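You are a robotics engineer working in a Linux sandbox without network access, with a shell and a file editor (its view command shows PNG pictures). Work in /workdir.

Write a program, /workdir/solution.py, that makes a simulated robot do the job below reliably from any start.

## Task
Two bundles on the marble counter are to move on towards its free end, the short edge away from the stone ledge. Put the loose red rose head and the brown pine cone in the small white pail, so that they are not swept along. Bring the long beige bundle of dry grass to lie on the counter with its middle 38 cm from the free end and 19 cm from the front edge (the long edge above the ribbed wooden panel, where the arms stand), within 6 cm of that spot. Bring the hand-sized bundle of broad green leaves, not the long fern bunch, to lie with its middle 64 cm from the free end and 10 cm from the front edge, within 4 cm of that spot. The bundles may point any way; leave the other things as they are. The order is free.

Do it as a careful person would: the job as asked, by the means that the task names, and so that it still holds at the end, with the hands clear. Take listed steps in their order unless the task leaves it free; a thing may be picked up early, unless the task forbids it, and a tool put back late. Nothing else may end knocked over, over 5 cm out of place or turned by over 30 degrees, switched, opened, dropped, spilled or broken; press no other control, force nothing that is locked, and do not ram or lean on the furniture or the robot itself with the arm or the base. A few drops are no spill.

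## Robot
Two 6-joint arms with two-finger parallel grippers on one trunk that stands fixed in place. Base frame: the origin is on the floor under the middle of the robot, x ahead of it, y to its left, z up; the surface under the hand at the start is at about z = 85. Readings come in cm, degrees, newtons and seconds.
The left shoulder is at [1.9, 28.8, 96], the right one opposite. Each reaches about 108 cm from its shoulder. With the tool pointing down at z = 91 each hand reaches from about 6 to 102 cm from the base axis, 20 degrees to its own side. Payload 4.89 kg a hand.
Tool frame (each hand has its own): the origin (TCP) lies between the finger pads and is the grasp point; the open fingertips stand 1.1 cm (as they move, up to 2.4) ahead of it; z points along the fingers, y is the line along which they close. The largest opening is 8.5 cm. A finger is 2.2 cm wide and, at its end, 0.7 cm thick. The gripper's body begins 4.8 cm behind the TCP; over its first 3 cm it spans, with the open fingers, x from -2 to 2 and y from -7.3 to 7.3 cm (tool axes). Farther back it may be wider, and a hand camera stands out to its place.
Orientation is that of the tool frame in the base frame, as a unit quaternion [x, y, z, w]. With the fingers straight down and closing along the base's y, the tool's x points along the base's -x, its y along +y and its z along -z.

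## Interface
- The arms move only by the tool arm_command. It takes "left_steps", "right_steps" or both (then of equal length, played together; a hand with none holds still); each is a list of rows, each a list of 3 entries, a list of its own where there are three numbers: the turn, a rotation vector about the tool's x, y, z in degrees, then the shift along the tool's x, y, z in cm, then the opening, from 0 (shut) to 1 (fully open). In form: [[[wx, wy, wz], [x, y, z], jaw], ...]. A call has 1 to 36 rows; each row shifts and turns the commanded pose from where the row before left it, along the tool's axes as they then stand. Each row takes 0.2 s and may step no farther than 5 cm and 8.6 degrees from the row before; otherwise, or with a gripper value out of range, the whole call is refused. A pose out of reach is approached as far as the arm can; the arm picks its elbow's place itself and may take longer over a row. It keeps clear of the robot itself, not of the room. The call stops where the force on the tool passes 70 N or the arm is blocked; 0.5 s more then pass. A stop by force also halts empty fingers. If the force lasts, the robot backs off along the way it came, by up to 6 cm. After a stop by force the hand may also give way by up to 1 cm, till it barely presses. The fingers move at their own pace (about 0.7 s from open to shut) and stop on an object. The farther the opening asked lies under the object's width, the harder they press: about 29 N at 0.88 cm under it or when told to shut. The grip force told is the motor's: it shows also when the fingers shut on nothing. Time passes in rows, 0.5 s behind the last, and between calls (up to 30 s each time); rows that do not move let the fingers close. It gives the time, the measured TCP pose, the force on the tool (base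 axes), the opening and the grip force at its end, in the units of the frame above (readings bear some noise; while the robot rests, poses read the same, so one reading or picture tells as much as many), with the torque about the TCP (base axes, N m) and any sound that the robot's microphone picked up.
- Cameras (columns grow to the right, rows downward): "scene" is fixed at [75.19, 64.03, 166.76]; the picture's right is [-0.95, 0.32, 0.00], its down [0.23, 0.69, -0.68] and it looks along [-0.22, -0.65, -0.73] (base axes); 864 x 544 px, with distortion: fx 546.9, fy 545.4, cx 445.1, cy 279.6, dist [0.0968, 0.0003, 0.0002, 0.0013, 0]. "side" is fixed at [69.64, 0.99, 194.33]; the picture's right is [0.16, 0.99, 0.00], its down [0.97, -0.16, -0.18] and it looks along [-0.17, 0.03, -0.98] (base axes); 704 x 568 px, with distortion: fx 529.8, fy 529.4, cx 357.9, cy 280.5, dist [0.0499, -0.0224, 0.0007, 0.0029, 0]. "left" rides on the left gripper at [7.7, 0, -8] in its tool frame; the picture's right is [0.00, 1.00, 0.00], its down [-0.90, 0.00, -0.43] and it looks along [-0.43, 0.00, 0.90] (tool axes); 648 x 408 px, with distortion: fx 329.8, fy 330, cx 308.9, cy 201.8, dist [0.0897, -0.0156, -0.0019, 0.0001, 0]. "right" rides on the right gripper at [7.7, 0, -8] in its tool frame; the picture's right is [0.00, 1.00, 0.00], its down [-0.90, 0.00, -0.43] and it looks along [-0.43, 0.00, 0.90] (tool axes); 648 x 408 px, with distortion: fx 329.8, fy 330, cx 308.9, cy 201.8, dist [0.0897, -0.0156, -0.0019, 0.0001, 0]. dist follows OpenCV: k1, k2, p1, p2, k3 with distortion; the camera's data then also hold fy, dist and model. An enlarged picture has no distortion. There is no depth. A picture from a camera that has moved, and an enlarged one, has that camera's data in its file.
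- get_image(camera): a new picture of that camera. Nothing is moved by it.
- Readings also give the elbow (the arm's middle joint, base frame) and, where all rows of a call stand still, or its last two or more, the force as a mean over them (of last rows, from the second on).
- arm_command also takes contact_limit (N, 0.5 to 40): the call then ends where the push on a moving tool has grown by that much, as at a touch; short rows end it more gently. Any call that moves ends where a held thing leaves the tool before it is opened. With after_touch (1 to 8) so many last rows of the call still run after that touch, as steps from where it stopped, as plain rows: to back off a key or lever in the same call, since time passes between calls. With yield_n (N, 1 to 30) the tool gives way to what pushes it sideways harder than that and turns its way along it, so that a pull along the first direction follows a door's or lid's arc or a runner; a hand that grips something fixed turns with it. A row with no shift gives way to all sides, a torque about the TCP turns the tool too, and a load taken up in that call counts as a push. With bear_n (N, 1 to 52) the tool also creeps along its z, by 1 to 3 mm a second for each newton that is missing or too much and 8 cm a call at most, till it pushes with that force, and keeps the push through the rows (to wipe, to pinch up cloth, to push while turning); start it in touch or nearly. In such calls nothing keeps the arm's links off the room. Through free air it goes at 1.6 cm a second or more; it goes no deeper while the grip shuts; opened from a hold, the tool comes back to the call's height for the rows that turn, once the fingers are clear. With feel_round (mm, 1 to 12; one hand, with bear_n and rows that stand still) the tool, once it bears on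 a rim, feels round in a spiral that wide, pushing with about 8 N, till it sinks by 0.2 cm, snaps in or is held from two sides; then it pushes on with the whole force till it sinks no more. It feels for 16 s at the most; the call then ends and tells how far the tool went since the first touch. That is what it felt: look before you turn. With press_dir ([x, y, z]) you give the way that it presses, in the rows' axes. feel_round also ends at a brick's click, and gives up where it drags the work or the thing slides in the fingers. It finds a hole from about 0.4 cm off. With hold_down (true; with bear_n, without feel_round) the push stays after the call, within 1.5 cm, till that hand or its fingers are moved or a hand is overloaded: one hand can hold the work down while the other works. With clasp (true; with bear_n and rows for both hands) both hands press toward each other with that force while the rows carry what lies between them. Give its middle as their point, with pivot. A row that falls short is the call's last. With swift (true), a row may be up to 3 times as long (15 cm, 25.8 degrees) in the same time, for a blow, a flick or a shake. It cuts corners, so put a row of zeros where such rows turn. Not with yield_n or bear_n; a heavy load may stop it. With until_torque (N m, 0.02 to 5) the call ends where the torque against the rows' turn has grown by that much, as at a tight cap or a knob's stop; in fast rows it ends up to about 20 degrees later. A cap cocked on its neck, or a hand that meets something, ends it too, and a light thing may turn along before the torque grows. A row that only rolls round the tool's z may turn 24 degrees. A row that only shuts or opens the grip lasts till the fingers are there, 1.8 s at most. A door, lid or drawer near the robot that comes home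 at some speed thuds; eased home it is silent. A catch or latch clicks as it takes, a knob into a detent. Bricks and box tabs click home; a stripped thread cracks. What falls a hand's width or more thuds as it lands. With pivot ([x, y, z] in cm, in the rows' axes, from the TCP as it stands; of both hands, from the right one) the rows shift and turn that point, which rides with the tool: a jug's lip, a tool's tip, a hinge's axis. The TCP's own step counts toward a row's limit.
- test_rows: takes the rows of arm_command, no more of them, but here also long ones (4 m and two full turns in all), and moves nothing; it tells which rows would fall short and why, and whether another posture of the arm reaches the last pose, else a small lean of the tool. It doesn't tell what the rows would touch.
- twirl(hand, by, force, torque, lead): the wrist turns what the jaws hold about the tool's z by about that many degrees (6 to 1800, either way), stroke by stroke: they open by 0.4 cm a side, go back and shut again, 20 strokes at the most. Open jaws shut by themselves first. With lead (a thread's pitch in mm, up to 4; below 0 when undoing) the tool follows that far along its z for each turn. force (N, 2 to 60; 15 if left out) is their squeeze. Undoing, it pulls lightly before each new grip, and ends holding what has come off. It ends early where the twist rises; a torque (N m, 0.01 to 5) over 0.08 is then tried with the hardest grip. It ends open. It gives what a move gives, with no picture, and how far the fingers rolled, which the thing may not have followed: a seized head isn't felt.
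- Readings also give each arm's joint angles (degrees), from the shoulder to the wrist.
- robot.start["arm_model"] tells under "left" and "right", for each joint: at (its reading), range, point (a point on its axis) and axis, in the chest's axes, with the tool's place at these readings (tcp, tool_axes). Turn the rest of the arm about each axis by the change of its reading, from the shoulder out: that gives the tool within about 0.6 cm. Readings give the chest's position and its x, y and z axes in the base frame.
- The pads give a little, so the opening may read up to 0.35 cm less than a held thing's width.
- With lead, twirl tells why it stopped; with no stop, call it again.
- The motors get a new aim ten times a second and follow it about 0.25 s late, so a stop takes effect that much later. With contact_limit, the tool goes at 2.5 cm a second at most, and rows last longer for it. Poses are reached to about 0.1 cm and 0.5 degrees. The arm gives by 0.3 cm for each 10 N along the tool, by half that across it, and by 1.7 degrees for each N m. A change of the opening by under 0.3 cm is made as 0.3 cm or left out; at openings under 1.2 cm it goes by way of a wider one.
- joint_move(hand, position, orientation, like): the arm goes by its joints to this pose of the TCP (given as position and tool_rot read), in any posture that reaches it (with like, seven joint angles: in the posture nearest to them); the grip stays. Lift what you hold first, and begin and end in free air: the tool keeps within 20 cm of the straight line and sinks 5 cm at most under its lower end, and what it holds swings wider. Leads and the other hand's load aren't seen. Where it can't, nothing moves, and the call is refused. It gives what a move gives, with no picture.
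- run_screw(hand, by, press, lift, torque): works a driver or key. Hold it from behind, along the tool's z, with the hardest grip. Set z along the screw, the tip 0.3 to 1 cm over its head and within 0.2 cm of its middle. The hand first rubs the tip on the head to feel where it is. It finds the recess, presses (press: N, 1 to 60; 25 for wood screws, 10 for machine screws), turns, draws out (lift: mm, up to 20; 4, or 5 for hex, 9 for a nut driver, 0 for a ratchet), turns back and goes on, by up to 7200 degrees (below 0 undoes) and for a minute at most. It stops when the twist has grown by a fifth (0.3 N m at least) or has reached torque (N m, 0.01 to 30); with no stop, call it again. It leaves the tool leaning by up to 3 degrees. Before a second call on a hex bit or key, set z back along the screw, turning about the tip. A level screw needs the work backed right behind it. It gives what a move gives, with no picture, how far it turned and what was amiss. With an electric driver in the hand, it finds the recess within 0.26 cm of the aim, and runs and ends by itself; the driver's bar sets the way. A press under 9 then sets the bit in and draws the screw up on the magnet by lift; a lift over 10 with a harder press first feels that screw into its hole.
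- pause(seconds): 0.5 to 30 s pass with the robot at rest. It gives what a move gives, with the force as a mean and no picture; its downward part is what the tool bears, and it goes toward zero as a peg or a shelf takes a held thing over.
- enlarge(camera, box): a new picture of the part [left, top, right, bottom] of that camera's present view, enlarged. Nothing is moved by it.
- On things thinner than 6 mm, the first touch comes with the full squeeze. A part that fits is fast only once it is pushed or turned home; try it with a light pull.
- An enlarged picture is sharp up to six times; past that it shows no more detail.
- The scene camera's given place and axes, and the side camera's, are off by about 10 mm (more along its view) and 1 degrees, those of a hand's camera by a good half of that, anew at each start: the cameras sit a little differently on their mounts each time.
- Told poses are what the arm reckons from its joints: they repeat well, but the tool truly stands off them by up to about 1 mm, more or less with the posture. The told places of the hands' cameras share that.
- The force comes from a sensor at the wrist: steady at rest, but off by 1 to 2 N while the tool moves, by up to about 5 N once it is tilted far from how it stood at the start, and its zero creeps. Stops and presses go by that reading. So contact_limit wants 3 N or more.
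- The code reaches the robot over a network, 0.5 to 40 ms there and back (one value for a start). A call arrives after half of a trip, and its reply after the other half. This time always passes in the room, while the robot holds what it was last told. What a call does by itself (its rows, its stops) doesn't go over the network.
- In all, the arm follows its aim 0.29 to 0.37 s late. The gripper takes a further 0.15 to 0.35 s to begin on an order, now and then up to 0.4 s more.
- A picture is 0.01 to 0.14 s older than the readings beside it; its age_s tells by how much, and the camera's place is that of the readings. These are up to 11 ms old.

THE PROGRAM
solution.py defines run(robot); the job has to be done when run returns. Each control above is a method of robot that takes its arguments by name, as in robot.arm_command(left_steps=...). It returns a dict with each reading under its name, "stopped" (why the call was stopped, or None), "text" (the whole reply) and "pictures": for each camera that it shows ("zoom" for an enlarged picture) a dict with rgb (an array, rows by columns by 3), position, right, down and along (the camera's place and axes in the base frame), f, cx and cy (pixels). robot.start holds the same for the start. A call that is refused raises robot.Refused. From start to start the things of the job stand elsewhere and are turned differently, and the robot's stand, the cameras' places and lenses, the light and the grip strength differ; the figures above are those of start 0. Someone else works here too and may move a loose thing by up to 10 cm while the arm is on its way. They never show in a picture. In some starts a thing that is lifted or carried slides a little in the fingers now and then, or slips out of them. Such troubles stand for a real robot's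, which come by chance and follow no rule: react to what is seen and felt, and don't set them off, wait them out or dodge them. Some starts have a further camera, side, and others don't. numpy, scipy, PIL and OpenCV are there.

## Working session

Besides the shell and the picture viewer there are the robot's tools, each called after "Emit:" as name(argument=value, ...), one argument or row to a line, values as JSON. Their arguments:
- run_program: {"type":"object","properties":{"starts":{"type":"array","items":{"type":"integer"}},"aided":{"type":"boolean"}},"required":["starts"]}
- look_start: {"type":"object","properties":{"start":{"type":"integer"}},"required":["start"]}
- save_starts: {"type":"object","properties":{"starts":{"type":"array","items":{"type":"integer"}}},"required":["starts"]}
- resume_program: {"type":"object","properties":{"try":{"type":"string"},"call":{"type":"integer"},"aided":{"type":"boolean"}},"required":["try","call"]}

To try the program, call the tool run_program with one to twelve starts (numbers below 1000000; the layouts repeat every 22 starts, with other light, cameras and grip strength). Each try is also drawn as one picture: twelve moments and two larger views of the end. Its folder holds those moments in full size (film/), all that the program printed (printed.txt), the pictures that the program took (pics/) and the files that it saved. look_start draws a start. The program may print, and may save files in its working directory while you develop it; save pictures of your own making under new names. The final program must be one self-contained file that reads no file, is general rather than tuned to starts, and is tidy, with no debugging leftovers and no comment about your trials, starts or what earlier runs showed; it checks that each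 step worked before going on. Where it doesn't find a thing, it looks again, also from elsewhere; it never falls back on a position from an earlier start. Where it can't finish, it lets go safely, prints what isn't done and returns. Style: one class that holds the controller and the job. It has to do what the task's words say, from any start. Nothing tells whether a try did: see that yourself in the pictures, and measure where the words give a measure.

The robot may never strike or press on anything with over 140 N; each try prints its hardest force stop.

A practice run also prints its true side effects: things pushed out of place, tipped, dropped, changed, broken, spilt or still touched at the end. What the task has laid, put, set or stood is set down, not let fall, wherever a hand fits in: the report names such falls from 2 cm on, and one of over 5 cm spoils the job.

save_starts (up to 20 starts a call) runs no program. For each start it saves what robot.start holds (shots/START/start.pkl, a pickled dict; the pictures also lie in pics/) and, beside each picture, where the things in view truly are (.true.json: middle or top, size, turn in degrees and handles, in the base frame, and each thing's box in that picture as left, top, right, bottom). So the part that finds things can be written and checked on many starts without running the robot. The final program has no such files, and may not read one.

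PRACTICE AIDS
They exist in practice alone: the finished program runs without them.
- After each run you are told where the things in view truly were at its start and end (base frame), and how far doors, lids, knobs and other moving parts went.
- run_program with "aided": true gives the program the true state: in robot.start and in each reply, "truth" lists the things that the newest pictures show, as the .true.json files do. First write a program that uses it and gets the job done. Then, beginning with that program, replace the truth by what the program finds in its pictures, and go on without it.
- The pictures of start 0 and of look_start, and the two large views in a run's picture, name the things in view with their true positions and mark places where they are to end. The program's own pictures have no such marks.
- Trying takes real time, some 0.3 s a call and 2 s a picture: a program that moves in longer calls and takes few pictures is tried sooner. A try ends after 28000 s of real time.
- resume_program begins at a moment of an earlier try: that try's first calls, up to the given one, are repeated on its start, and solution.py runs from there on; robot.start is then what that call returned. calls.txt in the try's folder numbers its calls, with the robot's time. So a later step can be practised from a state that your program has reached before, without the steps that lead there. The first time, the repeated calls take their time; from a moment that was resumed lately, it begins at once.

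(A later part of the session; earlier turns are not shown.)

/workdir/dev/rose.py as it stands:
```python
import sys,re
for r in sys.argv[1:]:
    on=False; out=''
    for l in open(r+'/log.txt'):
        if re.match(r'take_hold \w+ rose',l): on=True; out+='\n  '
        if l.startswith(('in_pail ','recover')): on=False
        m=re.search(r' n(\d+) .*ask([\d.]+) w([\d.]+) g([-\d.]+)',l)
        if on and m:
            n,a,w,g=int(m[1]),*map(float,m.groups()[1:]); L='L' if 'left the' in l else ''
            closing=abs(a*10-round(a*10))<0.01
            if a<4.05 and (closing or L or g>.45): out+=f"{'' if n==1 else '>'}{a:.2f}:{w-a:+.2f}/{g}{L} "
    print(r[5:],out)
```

Emit:
run_program(
  starts=[109,110,111,112,113,114,115,116,117,118,119,120],
)

```text
start 109: the program ran to its end; ended at 247 s after 177 calls; force stops 0; side effects: none; picture: runs/015_start109/film.png
truly, at the start (base frame, cm): rose head middle [52.0, 0.4, 86.7], turned -3.0 degrees; dye pail middle [90.3, -0.7, 92.5], turned 8.0 degrees; pine cone middle [73.2, -21.2, 87.8], turned 119.0 degrees; dry grass bundle middle [62.0, 3.0, 87.7], turned 0.0 degrees; marble counter top [49.0, 10.0, 85.0], turned -90.0 degrees; bundle of washed leaves middle [45.4, -22.7, 86.7], turned 0.0 degrees; fern bunch middle [52.0, -43.2, 89.4], turned -90.0 degrees
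truly, at the end (base frame, cm): rose head middle [87.9, 0.3, 86.6], turned 18.0 degrees; dye pail middle [90.3, -0.7, 92.5], turned 8.0 degrees; pine cone middle [91.6, -0.4, 88.2], turned -178.0 degrees; dry grass bundle middle [53.3, 22.3, 87.7], turned 15.0 degrees; marble counter top [49.0, 10.0, 85.0], turned -90.0 degrees; bundle of washed leaves middle [46.1, -3.2, 86.7], turned -2.0 degrees; fern bunch middle [52.0, -43.2, 89.4], turned -90.0 degrees; rose petal middle [36.5, -46.3, 85.1], turned 110.0 degrees; rose petal middle [62.2, 60.2, 85.2], turned -100.0 degrees
truly, parts that move: blue tape dispenser roll turns from 0 (shut) to 360 (open) degrees: -0 at the start, -0 to -0 on the way, -0 at the end; blue small tape dispenser roll turns from 0 (shut) to 360 (open) degrees: -0 at the start, -0 to -0 on the way, -0 at the end
Done.

start 110: the program ran to its end; ended at 348 s after 259 calls; force stops 0; side effects: none; picture: runs/015_start110/film.png
truly, at the start (base frame, cm): rose head middle [39.9, -5.7, 86.7], turned 116.0 degrees; dye pail middle [81.3, -0.6, 92.5], turned 65.0 degrees; pine cone middle [74.0, -16.8, 87.8], turned 121.0 degrees; dry grass bundle middle [62.0, 3.0, 87.7], turned 0.0 degrees; marble counter top [49.0, 10.0, 85.0], turned -90.0 degrees; bundle of washed leaves middle [45.4, -22.7, 86.7], turned 0.0 degrees
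truly, at the end (base frame, cm): rose head middle [78.8, 1.7, 86.8], turned -20.0 degrees; dye pail middle [81.5, -0.6, 92.5], turned 65.0 degrees; pine cone middle [83.5, -1.9, 88.2], turned 3.0 degrees; dry grass bundle middle [53.2, 22.4, 87.7], turned 16.0 degrees; marble counter top [49.0, 10.0, 85.0], turned -90.0 degrees; bundle of washed leaves middle [46.2, -3.2, 86.7], turned -2.0 degrees; fern bunch middle [52.0, -43.2, 89.4], turned -90.0 degrees; rose petal middle [36.6, -46.3, 85.1], turned 110.0 degrees; rose petal middle [62.2, 60.3, 85.2], turned -100.0 degrees
truly, parts that move: blue tape dispenser roll turns from 0 (shut) to 360 (open) degrees: -0 at the start, -0 to -0 on the way, -0 at the end; blue small tape dispenser roll turns from 0 (shut) to 360 (open) degrees: -0 at the start, -0 to -0 on the way, -0 at the end
stow rose: it slipped out of the fingers
Done.

start 111: the program ran to its end; ended at 254 s after 177 calls; force stops 0; side effects: none; picture: runs/015_start111/film.png
truly, at the start (base frame, cm): rose head middle [37.0, -1.4, 86.7], turned 4.0 degrees; dye pail middle [93.5, -16.1, 92.5], turned 168.0 degrees; pine cone middle [85.8, 9.1, 87.8], turned 121.0 degrees; dry grass bundle middle [62.0, 3.0, 87.7], turned 0.0 degrees; marble counter top [49.0, 10.0, 85.0], turned -90.0 degrees; bundle of washed leaves middle [45.4, -22.7, 86.7], turned 0.0 degrees; fern bunch middle [52.0, -43.2, 89.4], turned -90.0 degrees
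truly, at the end (base frame, cm): rose head middle [93.8, -18.5, 87.1], turned -95.0 degrees; dye pail middle [93.5, -16.2, 92.5], turned 168.0 degrees; pine cone middle [94.6, -14.9, 88.2], turned -75.0 degrees; dry grass bundle middle [53.2, 22.2, 87.7], turned 16.0 degrees; marble counter top [49.0, 10.0, 85.0], turned -90.0 degrees; bundle of washed leaves middle [46.3, -3.1, 86.7], turned -2.0 degrees; fern bunch middle [52.0, -43.2, 89.4], turned -90.0 degrees; rose petal middle [36.6, -46.3, 85.1], turned 110.0 degrees; rose petal middle [62.2, 60.3, 85.2], turned -100.0 degrees
truly, parts that move: blue tape dispenser roll turns from 0 (shut) to 360 (open) degrees: -0 at the start, -0 to -0 on the way, -0 at the end; blue small tape dispenser roll turns from 0 (shut) to 360 (open) degrees: -0 at the start, -0 to -0 on the way, -0 at the end
Done.

start 112: the program ran to its end; ended at 322 s after 221 calls; force stops 0; side effects: none; picture: runs/015_start112/film.png
truly, at the start (base frame, cm): rose head middle [40.0, 19.4, 86.7], turned 170.0 degrees; dye pail middle [87.7, -5.7, 92.5], turned -143.0 degrees; pine cone middle [83.2, 9.4, 87.8], turned 66.0 degrees; dry grass bundle middle [62.0, 8.0, 87.7], turned 0.0 degrees; marble counter top [49.0, 15.0, 85.0], turned -90.0 degrees; bundle of washed leaves middle [45.4, -17.7, 86.7], turned 0.0 degrees; fern bunch middle [52.0, -38.2, 89.4], turned -90.0 degrees; posy in blue paper middle [94.4, -45.3, 95.8], turned -90.0 degrees; rose petal middle [36.6, -41.3, 85.1], turned 110.0 degrees
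truly, at the end (base frame, cm): rose head middle [87.3, -3.9, 86.6], turned 22.0 degrees; dye pail middle [87.7, -5.8, 92.5], turned -143.0 degrees; pine cone middle [87.4, -8.0, 88.2], turned -43.0 degrees; dry grass bundle middle [53.3, 27.1, 87.7], turned 14.0 degrees; marble counter top [49.0, 15.0, 85.0], turned -90.0 degrees; bundle of washed leaves middle [45.8, 1.8, 86.7], turned -14.0 degrees; fern bunch middle [52.0, -38.2, 89.4], turned -90.0 degrees; rose petal middle [36.6, -41.3, 85.1], turned 110.0 degrees
truly, parts that move: blue tape dispenser roll turns from 0 (shut) to 360 (open) degrees: -0 at the start, -0 to -0 on the way, -0 at the end; blue small tape dispenser roll turns from 0 (shut) to 360 (open) degrees: -0 at the start, -0 to -0 on the way, -0 at the end
stow cone: it slipped out of the fingers
Done.

start 113: the program ran to its end; ended at 263 s after 178 calls; force stops 0; side effects: none; picture: runs/015_start113/film.png
truly, at the start (base frame, cm): rose head middle [42.0, 12.1, 86.7], turned 41.0 degrees; dye pail middle [81.4, 2.6, 92.5], turned -2.0 degrees; pine cone middle [89.0, -24.6, 87.8], turned -65.0 degrees; dry grass bundle middle [62.0, 3.0, 87.7], turned 0.0 degrees; marble counter top [49.0, 10.0, 85.0], turned -90.0 degrees; bundle of washed leaves middle [45.4, -22.7, 86.7], turned 0.0 degrees; fern bunch middle [52.0, -43.2, 89.4], turned -90.0 degrees; blue tape dispenser roll middle [80.6, 35.5, 92.1], turned to -0.0 degrees (shut 0.0, open 360.0)
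truly, at the end (base frame, cm): rose head middle [82.9, 5.3, 87.1], turned -136.0 degrees; dye pail middle [81.5, 2.6, 92.5], turned -1.0 degrees; pine cone middle [80.7, 1.7, 88.2], turned 73.0 degrees; dry grass bundle middle [53.3, 22.5, 87.7], turned 16.0 degrees; marble counter top [49.0, 10.0, 85.0], turned -90.0 degrees; bundle of washed leaves middle [45.7, -3.1, 86.7], turned -15.0 degrees; fern bunch middle [52.0, -43.2, 89.4], turned -90.0 degrees; rose petal middle [36.5, -46.3, 85.1], turned 110.0 degrees; rose petal middle [62.2, 60.2, 85.2], turned -100.0 degrees
truly, parts that move: blue tape dispenser roll turns from 0 (shut) to 360 (open) degrees: -0 at the start, -0 to -0 on the way, -0 at the end; blue small tape dispenser roll turns from 0 (shut) to 360 (open) degrees: -0 at the start, -0 to -0 on the way, -0 at the end
Done.

start 114: the program ran to its end; ended at 238 s after 177 calls; force stops 0; side effects: none; picture: runs/015_start114/film.png
truly, at the start (base frame, cm): rose head middle [45.1, 8.3, 86.7], turned -100.0 degrees; dye pail middle [81.4, -10.8, 92.5], turned 6.0 degrees; pine cone middle [77.1, 6.1, 87.8], turned 155.0 degrees; dry grass bundle middle [57.0, 3.0, 87.7], turned 0.0 degrees; marble counter top [44.0, 10.0, 85.0], turned -90.0 degrees; bundle of washed leaves middle [42.9, -20.7, 86.7], turned 97.0 degrees
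truly, at the end (base frame, cm): rose head middle [78.9, -13.2, 86.9], turned 93.0 degrees; dye pail middle [81.4, -10.8, 92.5], turned 6.0 degrees; pine cone middle [81.8, -10.0, 88.2], turned 135.0 degrees; dry grass bundle middle [48.1, 22.3, 87.7], turned 16.0 degrees; marble counter top [44.0, 10.0, 85.0], turned -90.0 degrees; bundle of washed leaves middle [38.8, -3.2, 86.7], turned 120.0 degrees; fern bunch middle [47.0, -43.2, 89.4], turned -90.0 degrees; rose petal middle [31.6, -46.3, 85.1], turned 110.0 degrees; rose petal middle [57.2, 60.3, 85.2], turned -100.0 degrees
truly, parts that move: blue tape dispenser roll turns from 0 (shut) to 360 (open) degrees: -0 at the start, -0 to -0 on the way, -0 at the end; blue small tape dispenser roll turns from 0 (shut) to 360 (open) degrees: -0 at the start, -0 to -0 on the way, -0 at the end
Done.

start 115: the program ran to its end; ended at 280 s after 212 calls; force stops 0; side effects: none; picture: runs/015_start115/film.png
truly, at the start (base frame, cm): rose head middle [33.8, 2.8, 86.7], turned -142.0 degrees; dye pail middle [84.8, -18.3, 92.5], turned -145.0 degrees; pine cone middle [77.3, 5.5, 87.8], turned -98.0 degrees; dry grass bundle middle [57.0, 3.0, 87.7], turned 0.0 degrees; marble counter top [44.0, 10.0, 85.0], turned -90.0 degrees; bundle of washed leaves middle [39.1, -20.4, 86.7], turned 94.0 degrees; fern bunch middle [47.0, -43.2, 89.4], turned -90.0 degrees
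truly, at the end (base frame, cm): rose head middle [82.1, -16.7, 87.0], turned -105.0 degrees; dye pail middle [84.7, -18.3, 92.5], turned -145.0 degrees; pine cone middle [87.8, -18.3, 88.2], turned -171.0 degrees; dry grass bundle middle [48.4, 22.1, 87.7], turned 16.0 degrees; marble counter top [44.0, 10.0, 85.0], turned -90.0 degrees; bundle of washed leaves middle [38.7, -3.4, 86.7], turned 110.0 degrees; fern bunch middle [47.0, -43.2, 89.4], turned -90.0 degrees; rose petal middle [31.5, -46.3, 85.1], turned 110.0 degrees; rose petal middle [57.2, 60.2, 85.2], turned -100.0 degrees
truly, parts that move: blue tape dispenser roll turns from 0 (shut) to 360 (open) degrees: -0 at the start, -0 to -0 on the way, -0 at the end; blue small tape dispenser roll turns from 0 (shut) to 360 (open) degrees: -0 at the start, -0 to -0 on the way, -0 at the end
stow cone: it has moved
Done.

start 116: the program ran to its end; ended at 288 s after 210 calls; force stops 0; side effects: none; picture: runs/015_start116/film.png
truly, at the start (base frame, cm): rose head middle [37.3, 17.7, 86.7], turned -174.0 degrees; dye pail middle [92.6, -9.3, 92.5], turned -111.0 degrees; pine cone middle [73.4, 16.3, 87.8], turned 65.0 degrees; dry grass bundle middle [62.0, 8.0, 87.7], turned 0.0 degrees; marble counter top [49.0, 15.0, 85.0], turned -90.0 degrees; bundle of washed leaves middle [45.4, -17.7, 86.7], turned 0.0 degrees; fern bunch middle [52.0, -38.2, 89.4], turned -90.0 degrees
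truly, at the end (base frame, cm): rose head middle [91.6, -7.4, 87.2], turned -147.0 degrees; dye pail middle [92.6, -9.3, 92.5], turned -111.0 degrees; pine cone middle [93.3, -11.1, 86.8], turned 89.0 degrees; dry grass bundle middle [53.4, 27.3, 87.7], turned 15.0 degrees; marble counter top [49.0, 15.0, 85.0], turned -90.0 degrees; bundle of washed leaves middle [46.3, 1.5, 86.7], turned -10.0 degrees; fern bunch middle [52.0, -38.2, 89.4], turned -90.0 degrees; rose petal middle [36.6, -41.3, 85.1], turned 110.0 degrees
truly, parts that move: blue tape dispenser roll turns from 0 (shut) to 360 (open) degrees: -0 at the start, -0 to -0 on the way, -0 at the end; blue small tape dispenser roll turns from 0 (shut) to 360 (open) degrees: -0 at the start, -0 to -0 on the way, -0 at the end
push_leaves: it has moved
Done.

start 117: the program ran to its end; ended at 234 s after 177 calls; force stops 0; side effects: none; picture: runs/015_start117/film.png
truly, at the start (base frame, cm): rose head middle [48.7, 4.1, 86.7], turned -108.0 degrees; dye pail middle [85.6, -21.4, 92.5], turned 86.0 degrees; pine cone middle [79.8, -7.3, 87.8], turned -103.0 degrees; dry grass bundle middle [67.5, 8.5, 87.7], turned 178.0 degrees; marble counter top [54.0, 5.0, 85.0], turned -90.0 degrees; bundle of washed leaves middle [52.1, -25.9, 86.7], turned -170.0 degrees
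truly, at the end (base frame, cm): rose head middle [85.5, -24.9, 86.6], turned -171.0 degrees; dye pail middle [85.6, -21.4, 92.5], turned 86.0 degrees; pine cone middle [85.5, -20.8, 88.2], turned -101.0 degrees; dry grass bundle middle [59.7, 18.8, 87.7], turned -170.0 degrees; marble counter top [54.0, 5.0, 85.0], turned -90.0 degrees; bundle of washed leaves middle [50.5, -7.9, 86.7], turned 176.0 degrees; fern bunch middle [57.0, -48.2, 89.4], turned -90.0 degrees; rose petal middle [41.5, -51.3, 85.1], turned 110.0 degrees
truly, parts that move: blue tape dispenser roll turns from 0 (shut) to 360 (open) degrees: -0 at the start, -0 to -0 on the way, -0 at the end; blue small tape dispenser roll turns from 0 (shut) to 360 (open) degrees: -0 at the start, -0 to -0 on the way, -0 at the end
Done.

start 118: the program ran to its end; ended at 248 s after 178 calls; force stops 0; side effects: none; picture: runs/015_start118/film.png
truly, at the start (base frame, cm): rose head middle [48.3, 2.7, 86.7], turned 125.0 degrees; dye pail middle [80.6, 4.6, 92.5], turned -37.0 degrees; pine cone middle [80.1, -12.1, 87.8], turned -80.0 degrees; dry grass bundle middle [62.0, 3.0, 87.7], turned 0.0 degrees; marble counter top [49.0, 10.0, 85.0], turned -90.0 degrees; bundle of washed leaves middle [45.4, -22.7, 86.7], turned 0.0 degrees
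truly, at the end (base frame, cm): rose head middle [84.8, 4.6, 87.0], turned 54.0 degrees; dye pail middle [80.8, 4.6, 92.5], turned -37.0 degrees; pine cone middle [78.7, 4.7, 88.2], turned -50.0 degrees; dry grass bundle middle [53.2, 22.1, 87.7], turned 15.0 degrees; marble counter top [49.0, 10.0, 85.0], turned -90.0 degrees; bundle of washed leaves middle [45.7, -2.9, 86.7], turned -15.0 degrees; fern bunch middle [52.0, -43.2, 89.4], turned -90.0 degrees; rose petal middle [36.6, -46.3, 85.1], turned 110.0 degrees; rose petal middle [62.2, 60.3, 85.2], turned -100.0 degrees
truly, parts that move: blue tape dispenser roll turns from 0 (shut) to 360 (open) degrees: -0 at the start, -0 to -0 on the way, -0 at the end; blue small tape dispenser roll turns from 0 (shut) to 360 (open) degrees: -0 at the start, -0 to -0 on the way, -0 at the end
Done.

start 119: the program ran to its end; ended at 243 s after 179 calls; force stops 0; side effects: none; picture: runs/015_start119/film.png
truly, at the start (base frame, cm): rose head middle [44.3, -5.5, 86.7], turned 40.0 degrees; dye pail middle [79.6, -3.6, 92.5], turned -10.0 degrees; pine cone middle [71.7, 9.3, 87.8], turned -16.0 degrees; dry grass bundle middle [57.0, 8.0, 87.7], turned 0.0 degrees; marble counter top [44.0, 15.0, 85.0], turned -90.0 degrees; bundle of washed leaves middle [41.6, -16.4, 86.7], turned -171.0 degrees; fern bunch middle [47.0, -38.2, 89.4], turned -90.0 degrees
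truly, at the end (base frame, cm): rose head middle [83.1, -5.0, 86.9], turned 62.0 degrees; dye pail middle [79.8, -3.7, 92.5], turned -10.0 degrees; pine cone middle [78.5, -3.7, 86.8], turned -149.0 degrees; dry grass bundle middle [48.3, 27.2, 87.7], turned 14.0 degrees; marble counter top [44.0, 15.0, 85.0], turned -90.0 degrees; bundle of washed leaves middle [40.5, 1.5, 86.7], turned 170.0 degrees; fern bunch middle [47.0, -38.2, 89.4], turned -90.0 degrees; rose petal middle [31.5, -41.3, 85.1], turned 110.0 degrees; rose petal middle [57.2, 65.2, 85.2], turned -100.0 degrees
truly, parts that move: blue tape dispenser roll turns from 0 (shut) to 360 (open) degrees: -0 at the start, -0 to -0 on the way, -0 at the end; blue small tape dispenser roll turns from 0 (shut) to 360 (open) degrees: -0 at the start, -0 to -0 on the way, -0 at the end
Done.

start 120: the program ran to its end; ended at 296 s after 207 calls; force stops 0; side effects: none; picture: runs/015_start120/film.png
truly, at the start (base frame, cm): rose head middle [35.9, 6.9, 86.7], turned 89.0 degrees; dye pail middle [94.1, -8.3, 92.5], turned -164.0 degrees; pine cone middle [70.3, -4.3, 87.8], turned -47.0 degrees; dry grass bundle middle [57.0, 3.0, 87.7], turned 0.0 degrees; marble counter top [44.0, 10.0, 85.0], turned -90.0 degrees; bundle of washed leaves middle [40.4, -22.7, 86.7], turned 0.0 degrees; fern bunch middle [47.0, -43.2, 89.4], turned -90.0 degrees
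truly, at the end (base frame, cm): rose head middle [92.8, -4.8, 87.0], turned 72.0 degrees; dye pail middle [94.2, -8.3, 92.5], turned -164.0 degrees; pine cone middle [94.9, -9.7, 88.2], turned 16.0 degrees; dry grass bundle middle [48.4, 22.1, 87.7], turned 14.0 degrees; marble counter top [44.0, 10.0, 85.0], turned -90.0 degrees; bundle of washed leaves middle [40.9, -3.3, 86.7], turned -14.0 degrees; fern bunch middle [47.0, -43.2, 89.4], turned -90.0 degrees; rose petal middle [31.5, -46.3, 85.1], turned 110.0 degrees; rose petal middle [57.2, 60.2, 85.2], turned -100.0 degrees
truly, parts that move: blue tape dispenser roll turns from 0 (shut) to 360 (open) degrees: -0 at the start, -0 to -0 on the way, -0 at the end; blue small tape dispenser roll turns from 0 (shut) to 360 (open) degrees: -0 at the start, -0 to -0 on the way, -0 at the end
stow cone: it has moved
Done.
```

```bash
cd /workdir; sed -i 's/if a<4.05 and (closing or L or g>.45): out+=/if a<3.85 and (n>1 or L or g>.45 or abs(w-a)>.09): out+=/' dev/rose.py; python3 dev/rose.py runs/015_start1* | cut -c1-260; for s in 110 112; do grep -B4 -A0 'n[0-9][0-9]* .*left the tool' runs/015_start$s/log.txt | grep -v ' n1 ' | cut -c1-150; grep -E '^inspect ->|^choose.*8.5 gap [0-4]\.' runs/015_start$s/log.txt | cut -c1-110; done; grep -E '^inspect ->|RAISED' runs/015_start116/log.txt | sed "s/'grass[^)]*)//" | cut -c1-150; grep -h '^shows' runs/01[45]*/log.txt | awk '{print int($3*10)/10}' | sort -n | uniq -c
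```

```text
015_start109 
  3.80:+0.01/0.7 3.70:+0.01/0.7 3.70:+0.01/0.5 3.70:+0.01/0.7 3.70:+0.01/1.0 >3.70:+0.01/1.0 >3.70:+0.01/0.6 >3.70:+0.01/0.9 
015_start110 
  3.70:-0.09/1.5 3.70:-0.09/0.9 3.70:-0.09/1.5 3.70:-0.09/1.2 >3.70:-0.09/0.6 >3.70:+0.10/0.1L 
  3.50:+0.07/0.5 3.40:+0.06/0.2L 3.40:+0.10/0.3 3.40:+0.10/0.3 3.40:+0.10/0.3 >3.40:+0.10/1.2 >3.40:+0.10/0.7 >3.40:+0.10/0.8 
015_start111 
  3.80:+0.02/0.5 3.70:-0.15/1.1 3.70:-0.15/1.7 3.70:-0.15/1.4 3.70:-0.15/1.4 >3.70:-0.15/1.2 >3.70:-0.15/1.3 >3.70:-0.15/1.4 
015_start112 
  3.80:+0.02/0.5 3.80:+0.02/0.5 3.80:+0.02/0.6 3.70:-0.11/1.8 3.70:-0.15/1.3 3.70:-0.15/1.0 3.70:-0.15/1.5 >3.70:-0.15/1.1 >3.70:-0.15/1.2 >3.70:-0.15/0.8 
015_start113 
  3.70:+0.04/0.8L 3.70:+0.04/0.5 >3.70:+0.04/0.8 >3.70:+0.04/0.6 >3.70:+0.04/0.8 
015_start114 
  3.80:+0.04/0.5 3.80:+0.04/0.5 3.70:-0.15/0.9 3.70:-0.15/1.0 3.70:-0.15/0.9 3.70:-0.15/1.3 >3.70:-0.15/1.3 >3.70:-0.15/1.2 >3.70:-0.15/1.2 
015_start115 
  3.80:+0.00/0.6 3.80:+0.00/0.5 3.70:+0.02/0.8 3.70:+0.02/0.5 3.60:-0.09/1.4 3.60:-0.09/1.7 3.60:-0.09/1.2 3.60:-0.09/1.4 >3.60:-0.09/1.1 >3.60:-0.09/1.8 >3.60:-0.09/1.6 
015_start116 
  3.60:-0.07/2.2 3.60:-0.07/2.2 3.60:-0.07/2.0 3.60:-0.07/2.0 >3.60:-0.07/1.6 >3.60:-0.07/1.7 >3.60:-0.07/1.8 
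015_start117 
  3.80:+0.03/0.5 3.70:+0.10/2.9L 3.70:+0.02/0.7 >3.70:+0.02/0.5 >3.70:+0.02/0.8 >3.70:+0.02/1.1 
015_start118 
  3.80:+0.04/0.7 3.80:+0.04/0.7 3.70:+0.06/0.1L 3.70:+0.06/0.6 3.70:+0.06/1.2 >3.70:+0.06/0.1 >3.70:+0.06/0.2 >3.70:+0.06/0.8 
015_start119 
  3.70:+0.02/0.4L 3.70:+0.06/0.6 3.70:+0.06/0.9 >3.70:+0.06/0.5 >3.70:+0.06/1.0 >3.70:+0.06/0.3 
015_start120 
  3.80:+0.03/0.5 3.70:-0.10/0.9 3.70:-0.10/0.7 3.70:-0.10/1.4 3.70:-0.10/1.3 >3.70:-0.14/1.2 >3.70:-0.14/1.1 >3.70:-0.14/1.0 
put_in_pail right rose
choose -> [81.3, -0.7, 96.5, 19.8, 3.8, 1.4] 4.41 gap 0.7 cpu 0.7
  #86 t110 r n3 [39.8, -5.5, 89.5, 21.6, -0.0, -0.4] ask3.70 w3.61 g0.6 F[-0.4, 0.2, -0.9] J6 10.2 
  #87 t113 r n17 [57.7, -3.6, 105.8, 20.9, 1.8, 0.4] ask3.70 w3.8 g0.1 F[-0.6, -0.1, 0.0] J6 3.8 stopped in row 11 (right hand): the held thing left t
--
inspect -> {'cone': ([73.9, -17.1, 86.9], 165, 31), 'rose': ([39.8, -5.5, 86.7], 110, 8), 'grass': ([62.3, 3.2
choose -> [73.9, -17.1, 87.6, -20.6, 0.0, 0.0] 8.5 gap 3.5 cpu 0.0
inspect -> {'rose': ([39.8, -5.5, 87.1], 99, 12), 'grass': ([62.3, 3.2, 87.3], 85, 328), 'leaves': ([45.2, -23
inspect -> {'rose': ([74.6, -27.5, 86.3], -163, 12), 'grass': ([62.2, 3.1, 87.3], 85, 332), 'leaves': ([45.2, 
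choose -> [74.6, -27.5, 87.6, 11.0, 0.0, 0.0] 8.5 gap 3.5 cpu 0.0
inspect -> {'grass': ([53.5, 22.8, 87.3], 101, 312), 'leaves': ([44.9, -22.9, 87.5], -158, 139)} 
put_in_pail left cone
choose -> [87.8, -5.7, 100.0, -22.1, 24.1, -9.8] 4.8999999999999995 gap 1.0 cpu 0.9
  #34 t43 l n3 [83.2, 9.1, 89.6, -123.9, -0.4, 0.2] ask2.90 w3.04 g1.6 F[0.2, 0.3, -0.5] J6 -110.0 stopped in row 3 (left hand): the held thing left t
inspect -> {'cone': ([83.2, 9.1, 86.6], 60, 32), 'rose': ([39.6, 19.6, 86.7], 90, 8), 'grass': ([62.2, 8.2, 87
choose -> [83.2, 9.1, 87.6, -123.9, 0.0, 0.0] 8.5 gap 1.9 cpu 0.0
inspect -> {'cone': ([83.2, 8.9, 86.5], 91, 32), 'rose': ([39.6, 19.5, 86.7], 89, 8), 'grass': ([62.2, 8.1, 87
choose -> [83.2, 8.9, 87.6, -94.0, 0.0, 0.0] 8.5 gap 2.7 cpu 0.0
inspect -> {'rose': ([39.7, 19.5, 86.3], -151, 13), 'grass': ([62.2, 8.1, 87.3], 85, 313), 'leaves': ([45.3, -
inspect -> {'grass': ([53.5, 27.7, 87.3], 99, 290), 'leaves': ([45.0, -17.6, 87.3], -157, 139)} 
inspect -> {'cone': ([73.6, 16.1, 86.5], 100, 33), 'rose': ([37.1, 17.6, 86.7], 100, 8), , 'leaves': ([45.4, -17.6, 86.7], -162, 73)} 
inspect -> {'rose': ([37.0, 17.8, 86.9], 107, 11), , 'leaves': ([45.4, -17.6, 86.7], -162, 73)} 
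inspect -> {, 'leaves': ([45.2, -17.6, 87.3], -159, 138)} 
approach RAISED it has moved
push_leaves RAISED it has moved
inspect -> {, 'leaves': ([43.7, -9.1, 87.3], -164, 139)} 
      3 0
      1 0.1
      1 0.2
      1 0.4
      2 0.6
     37 0.8
     91 0.9
     50 1
```

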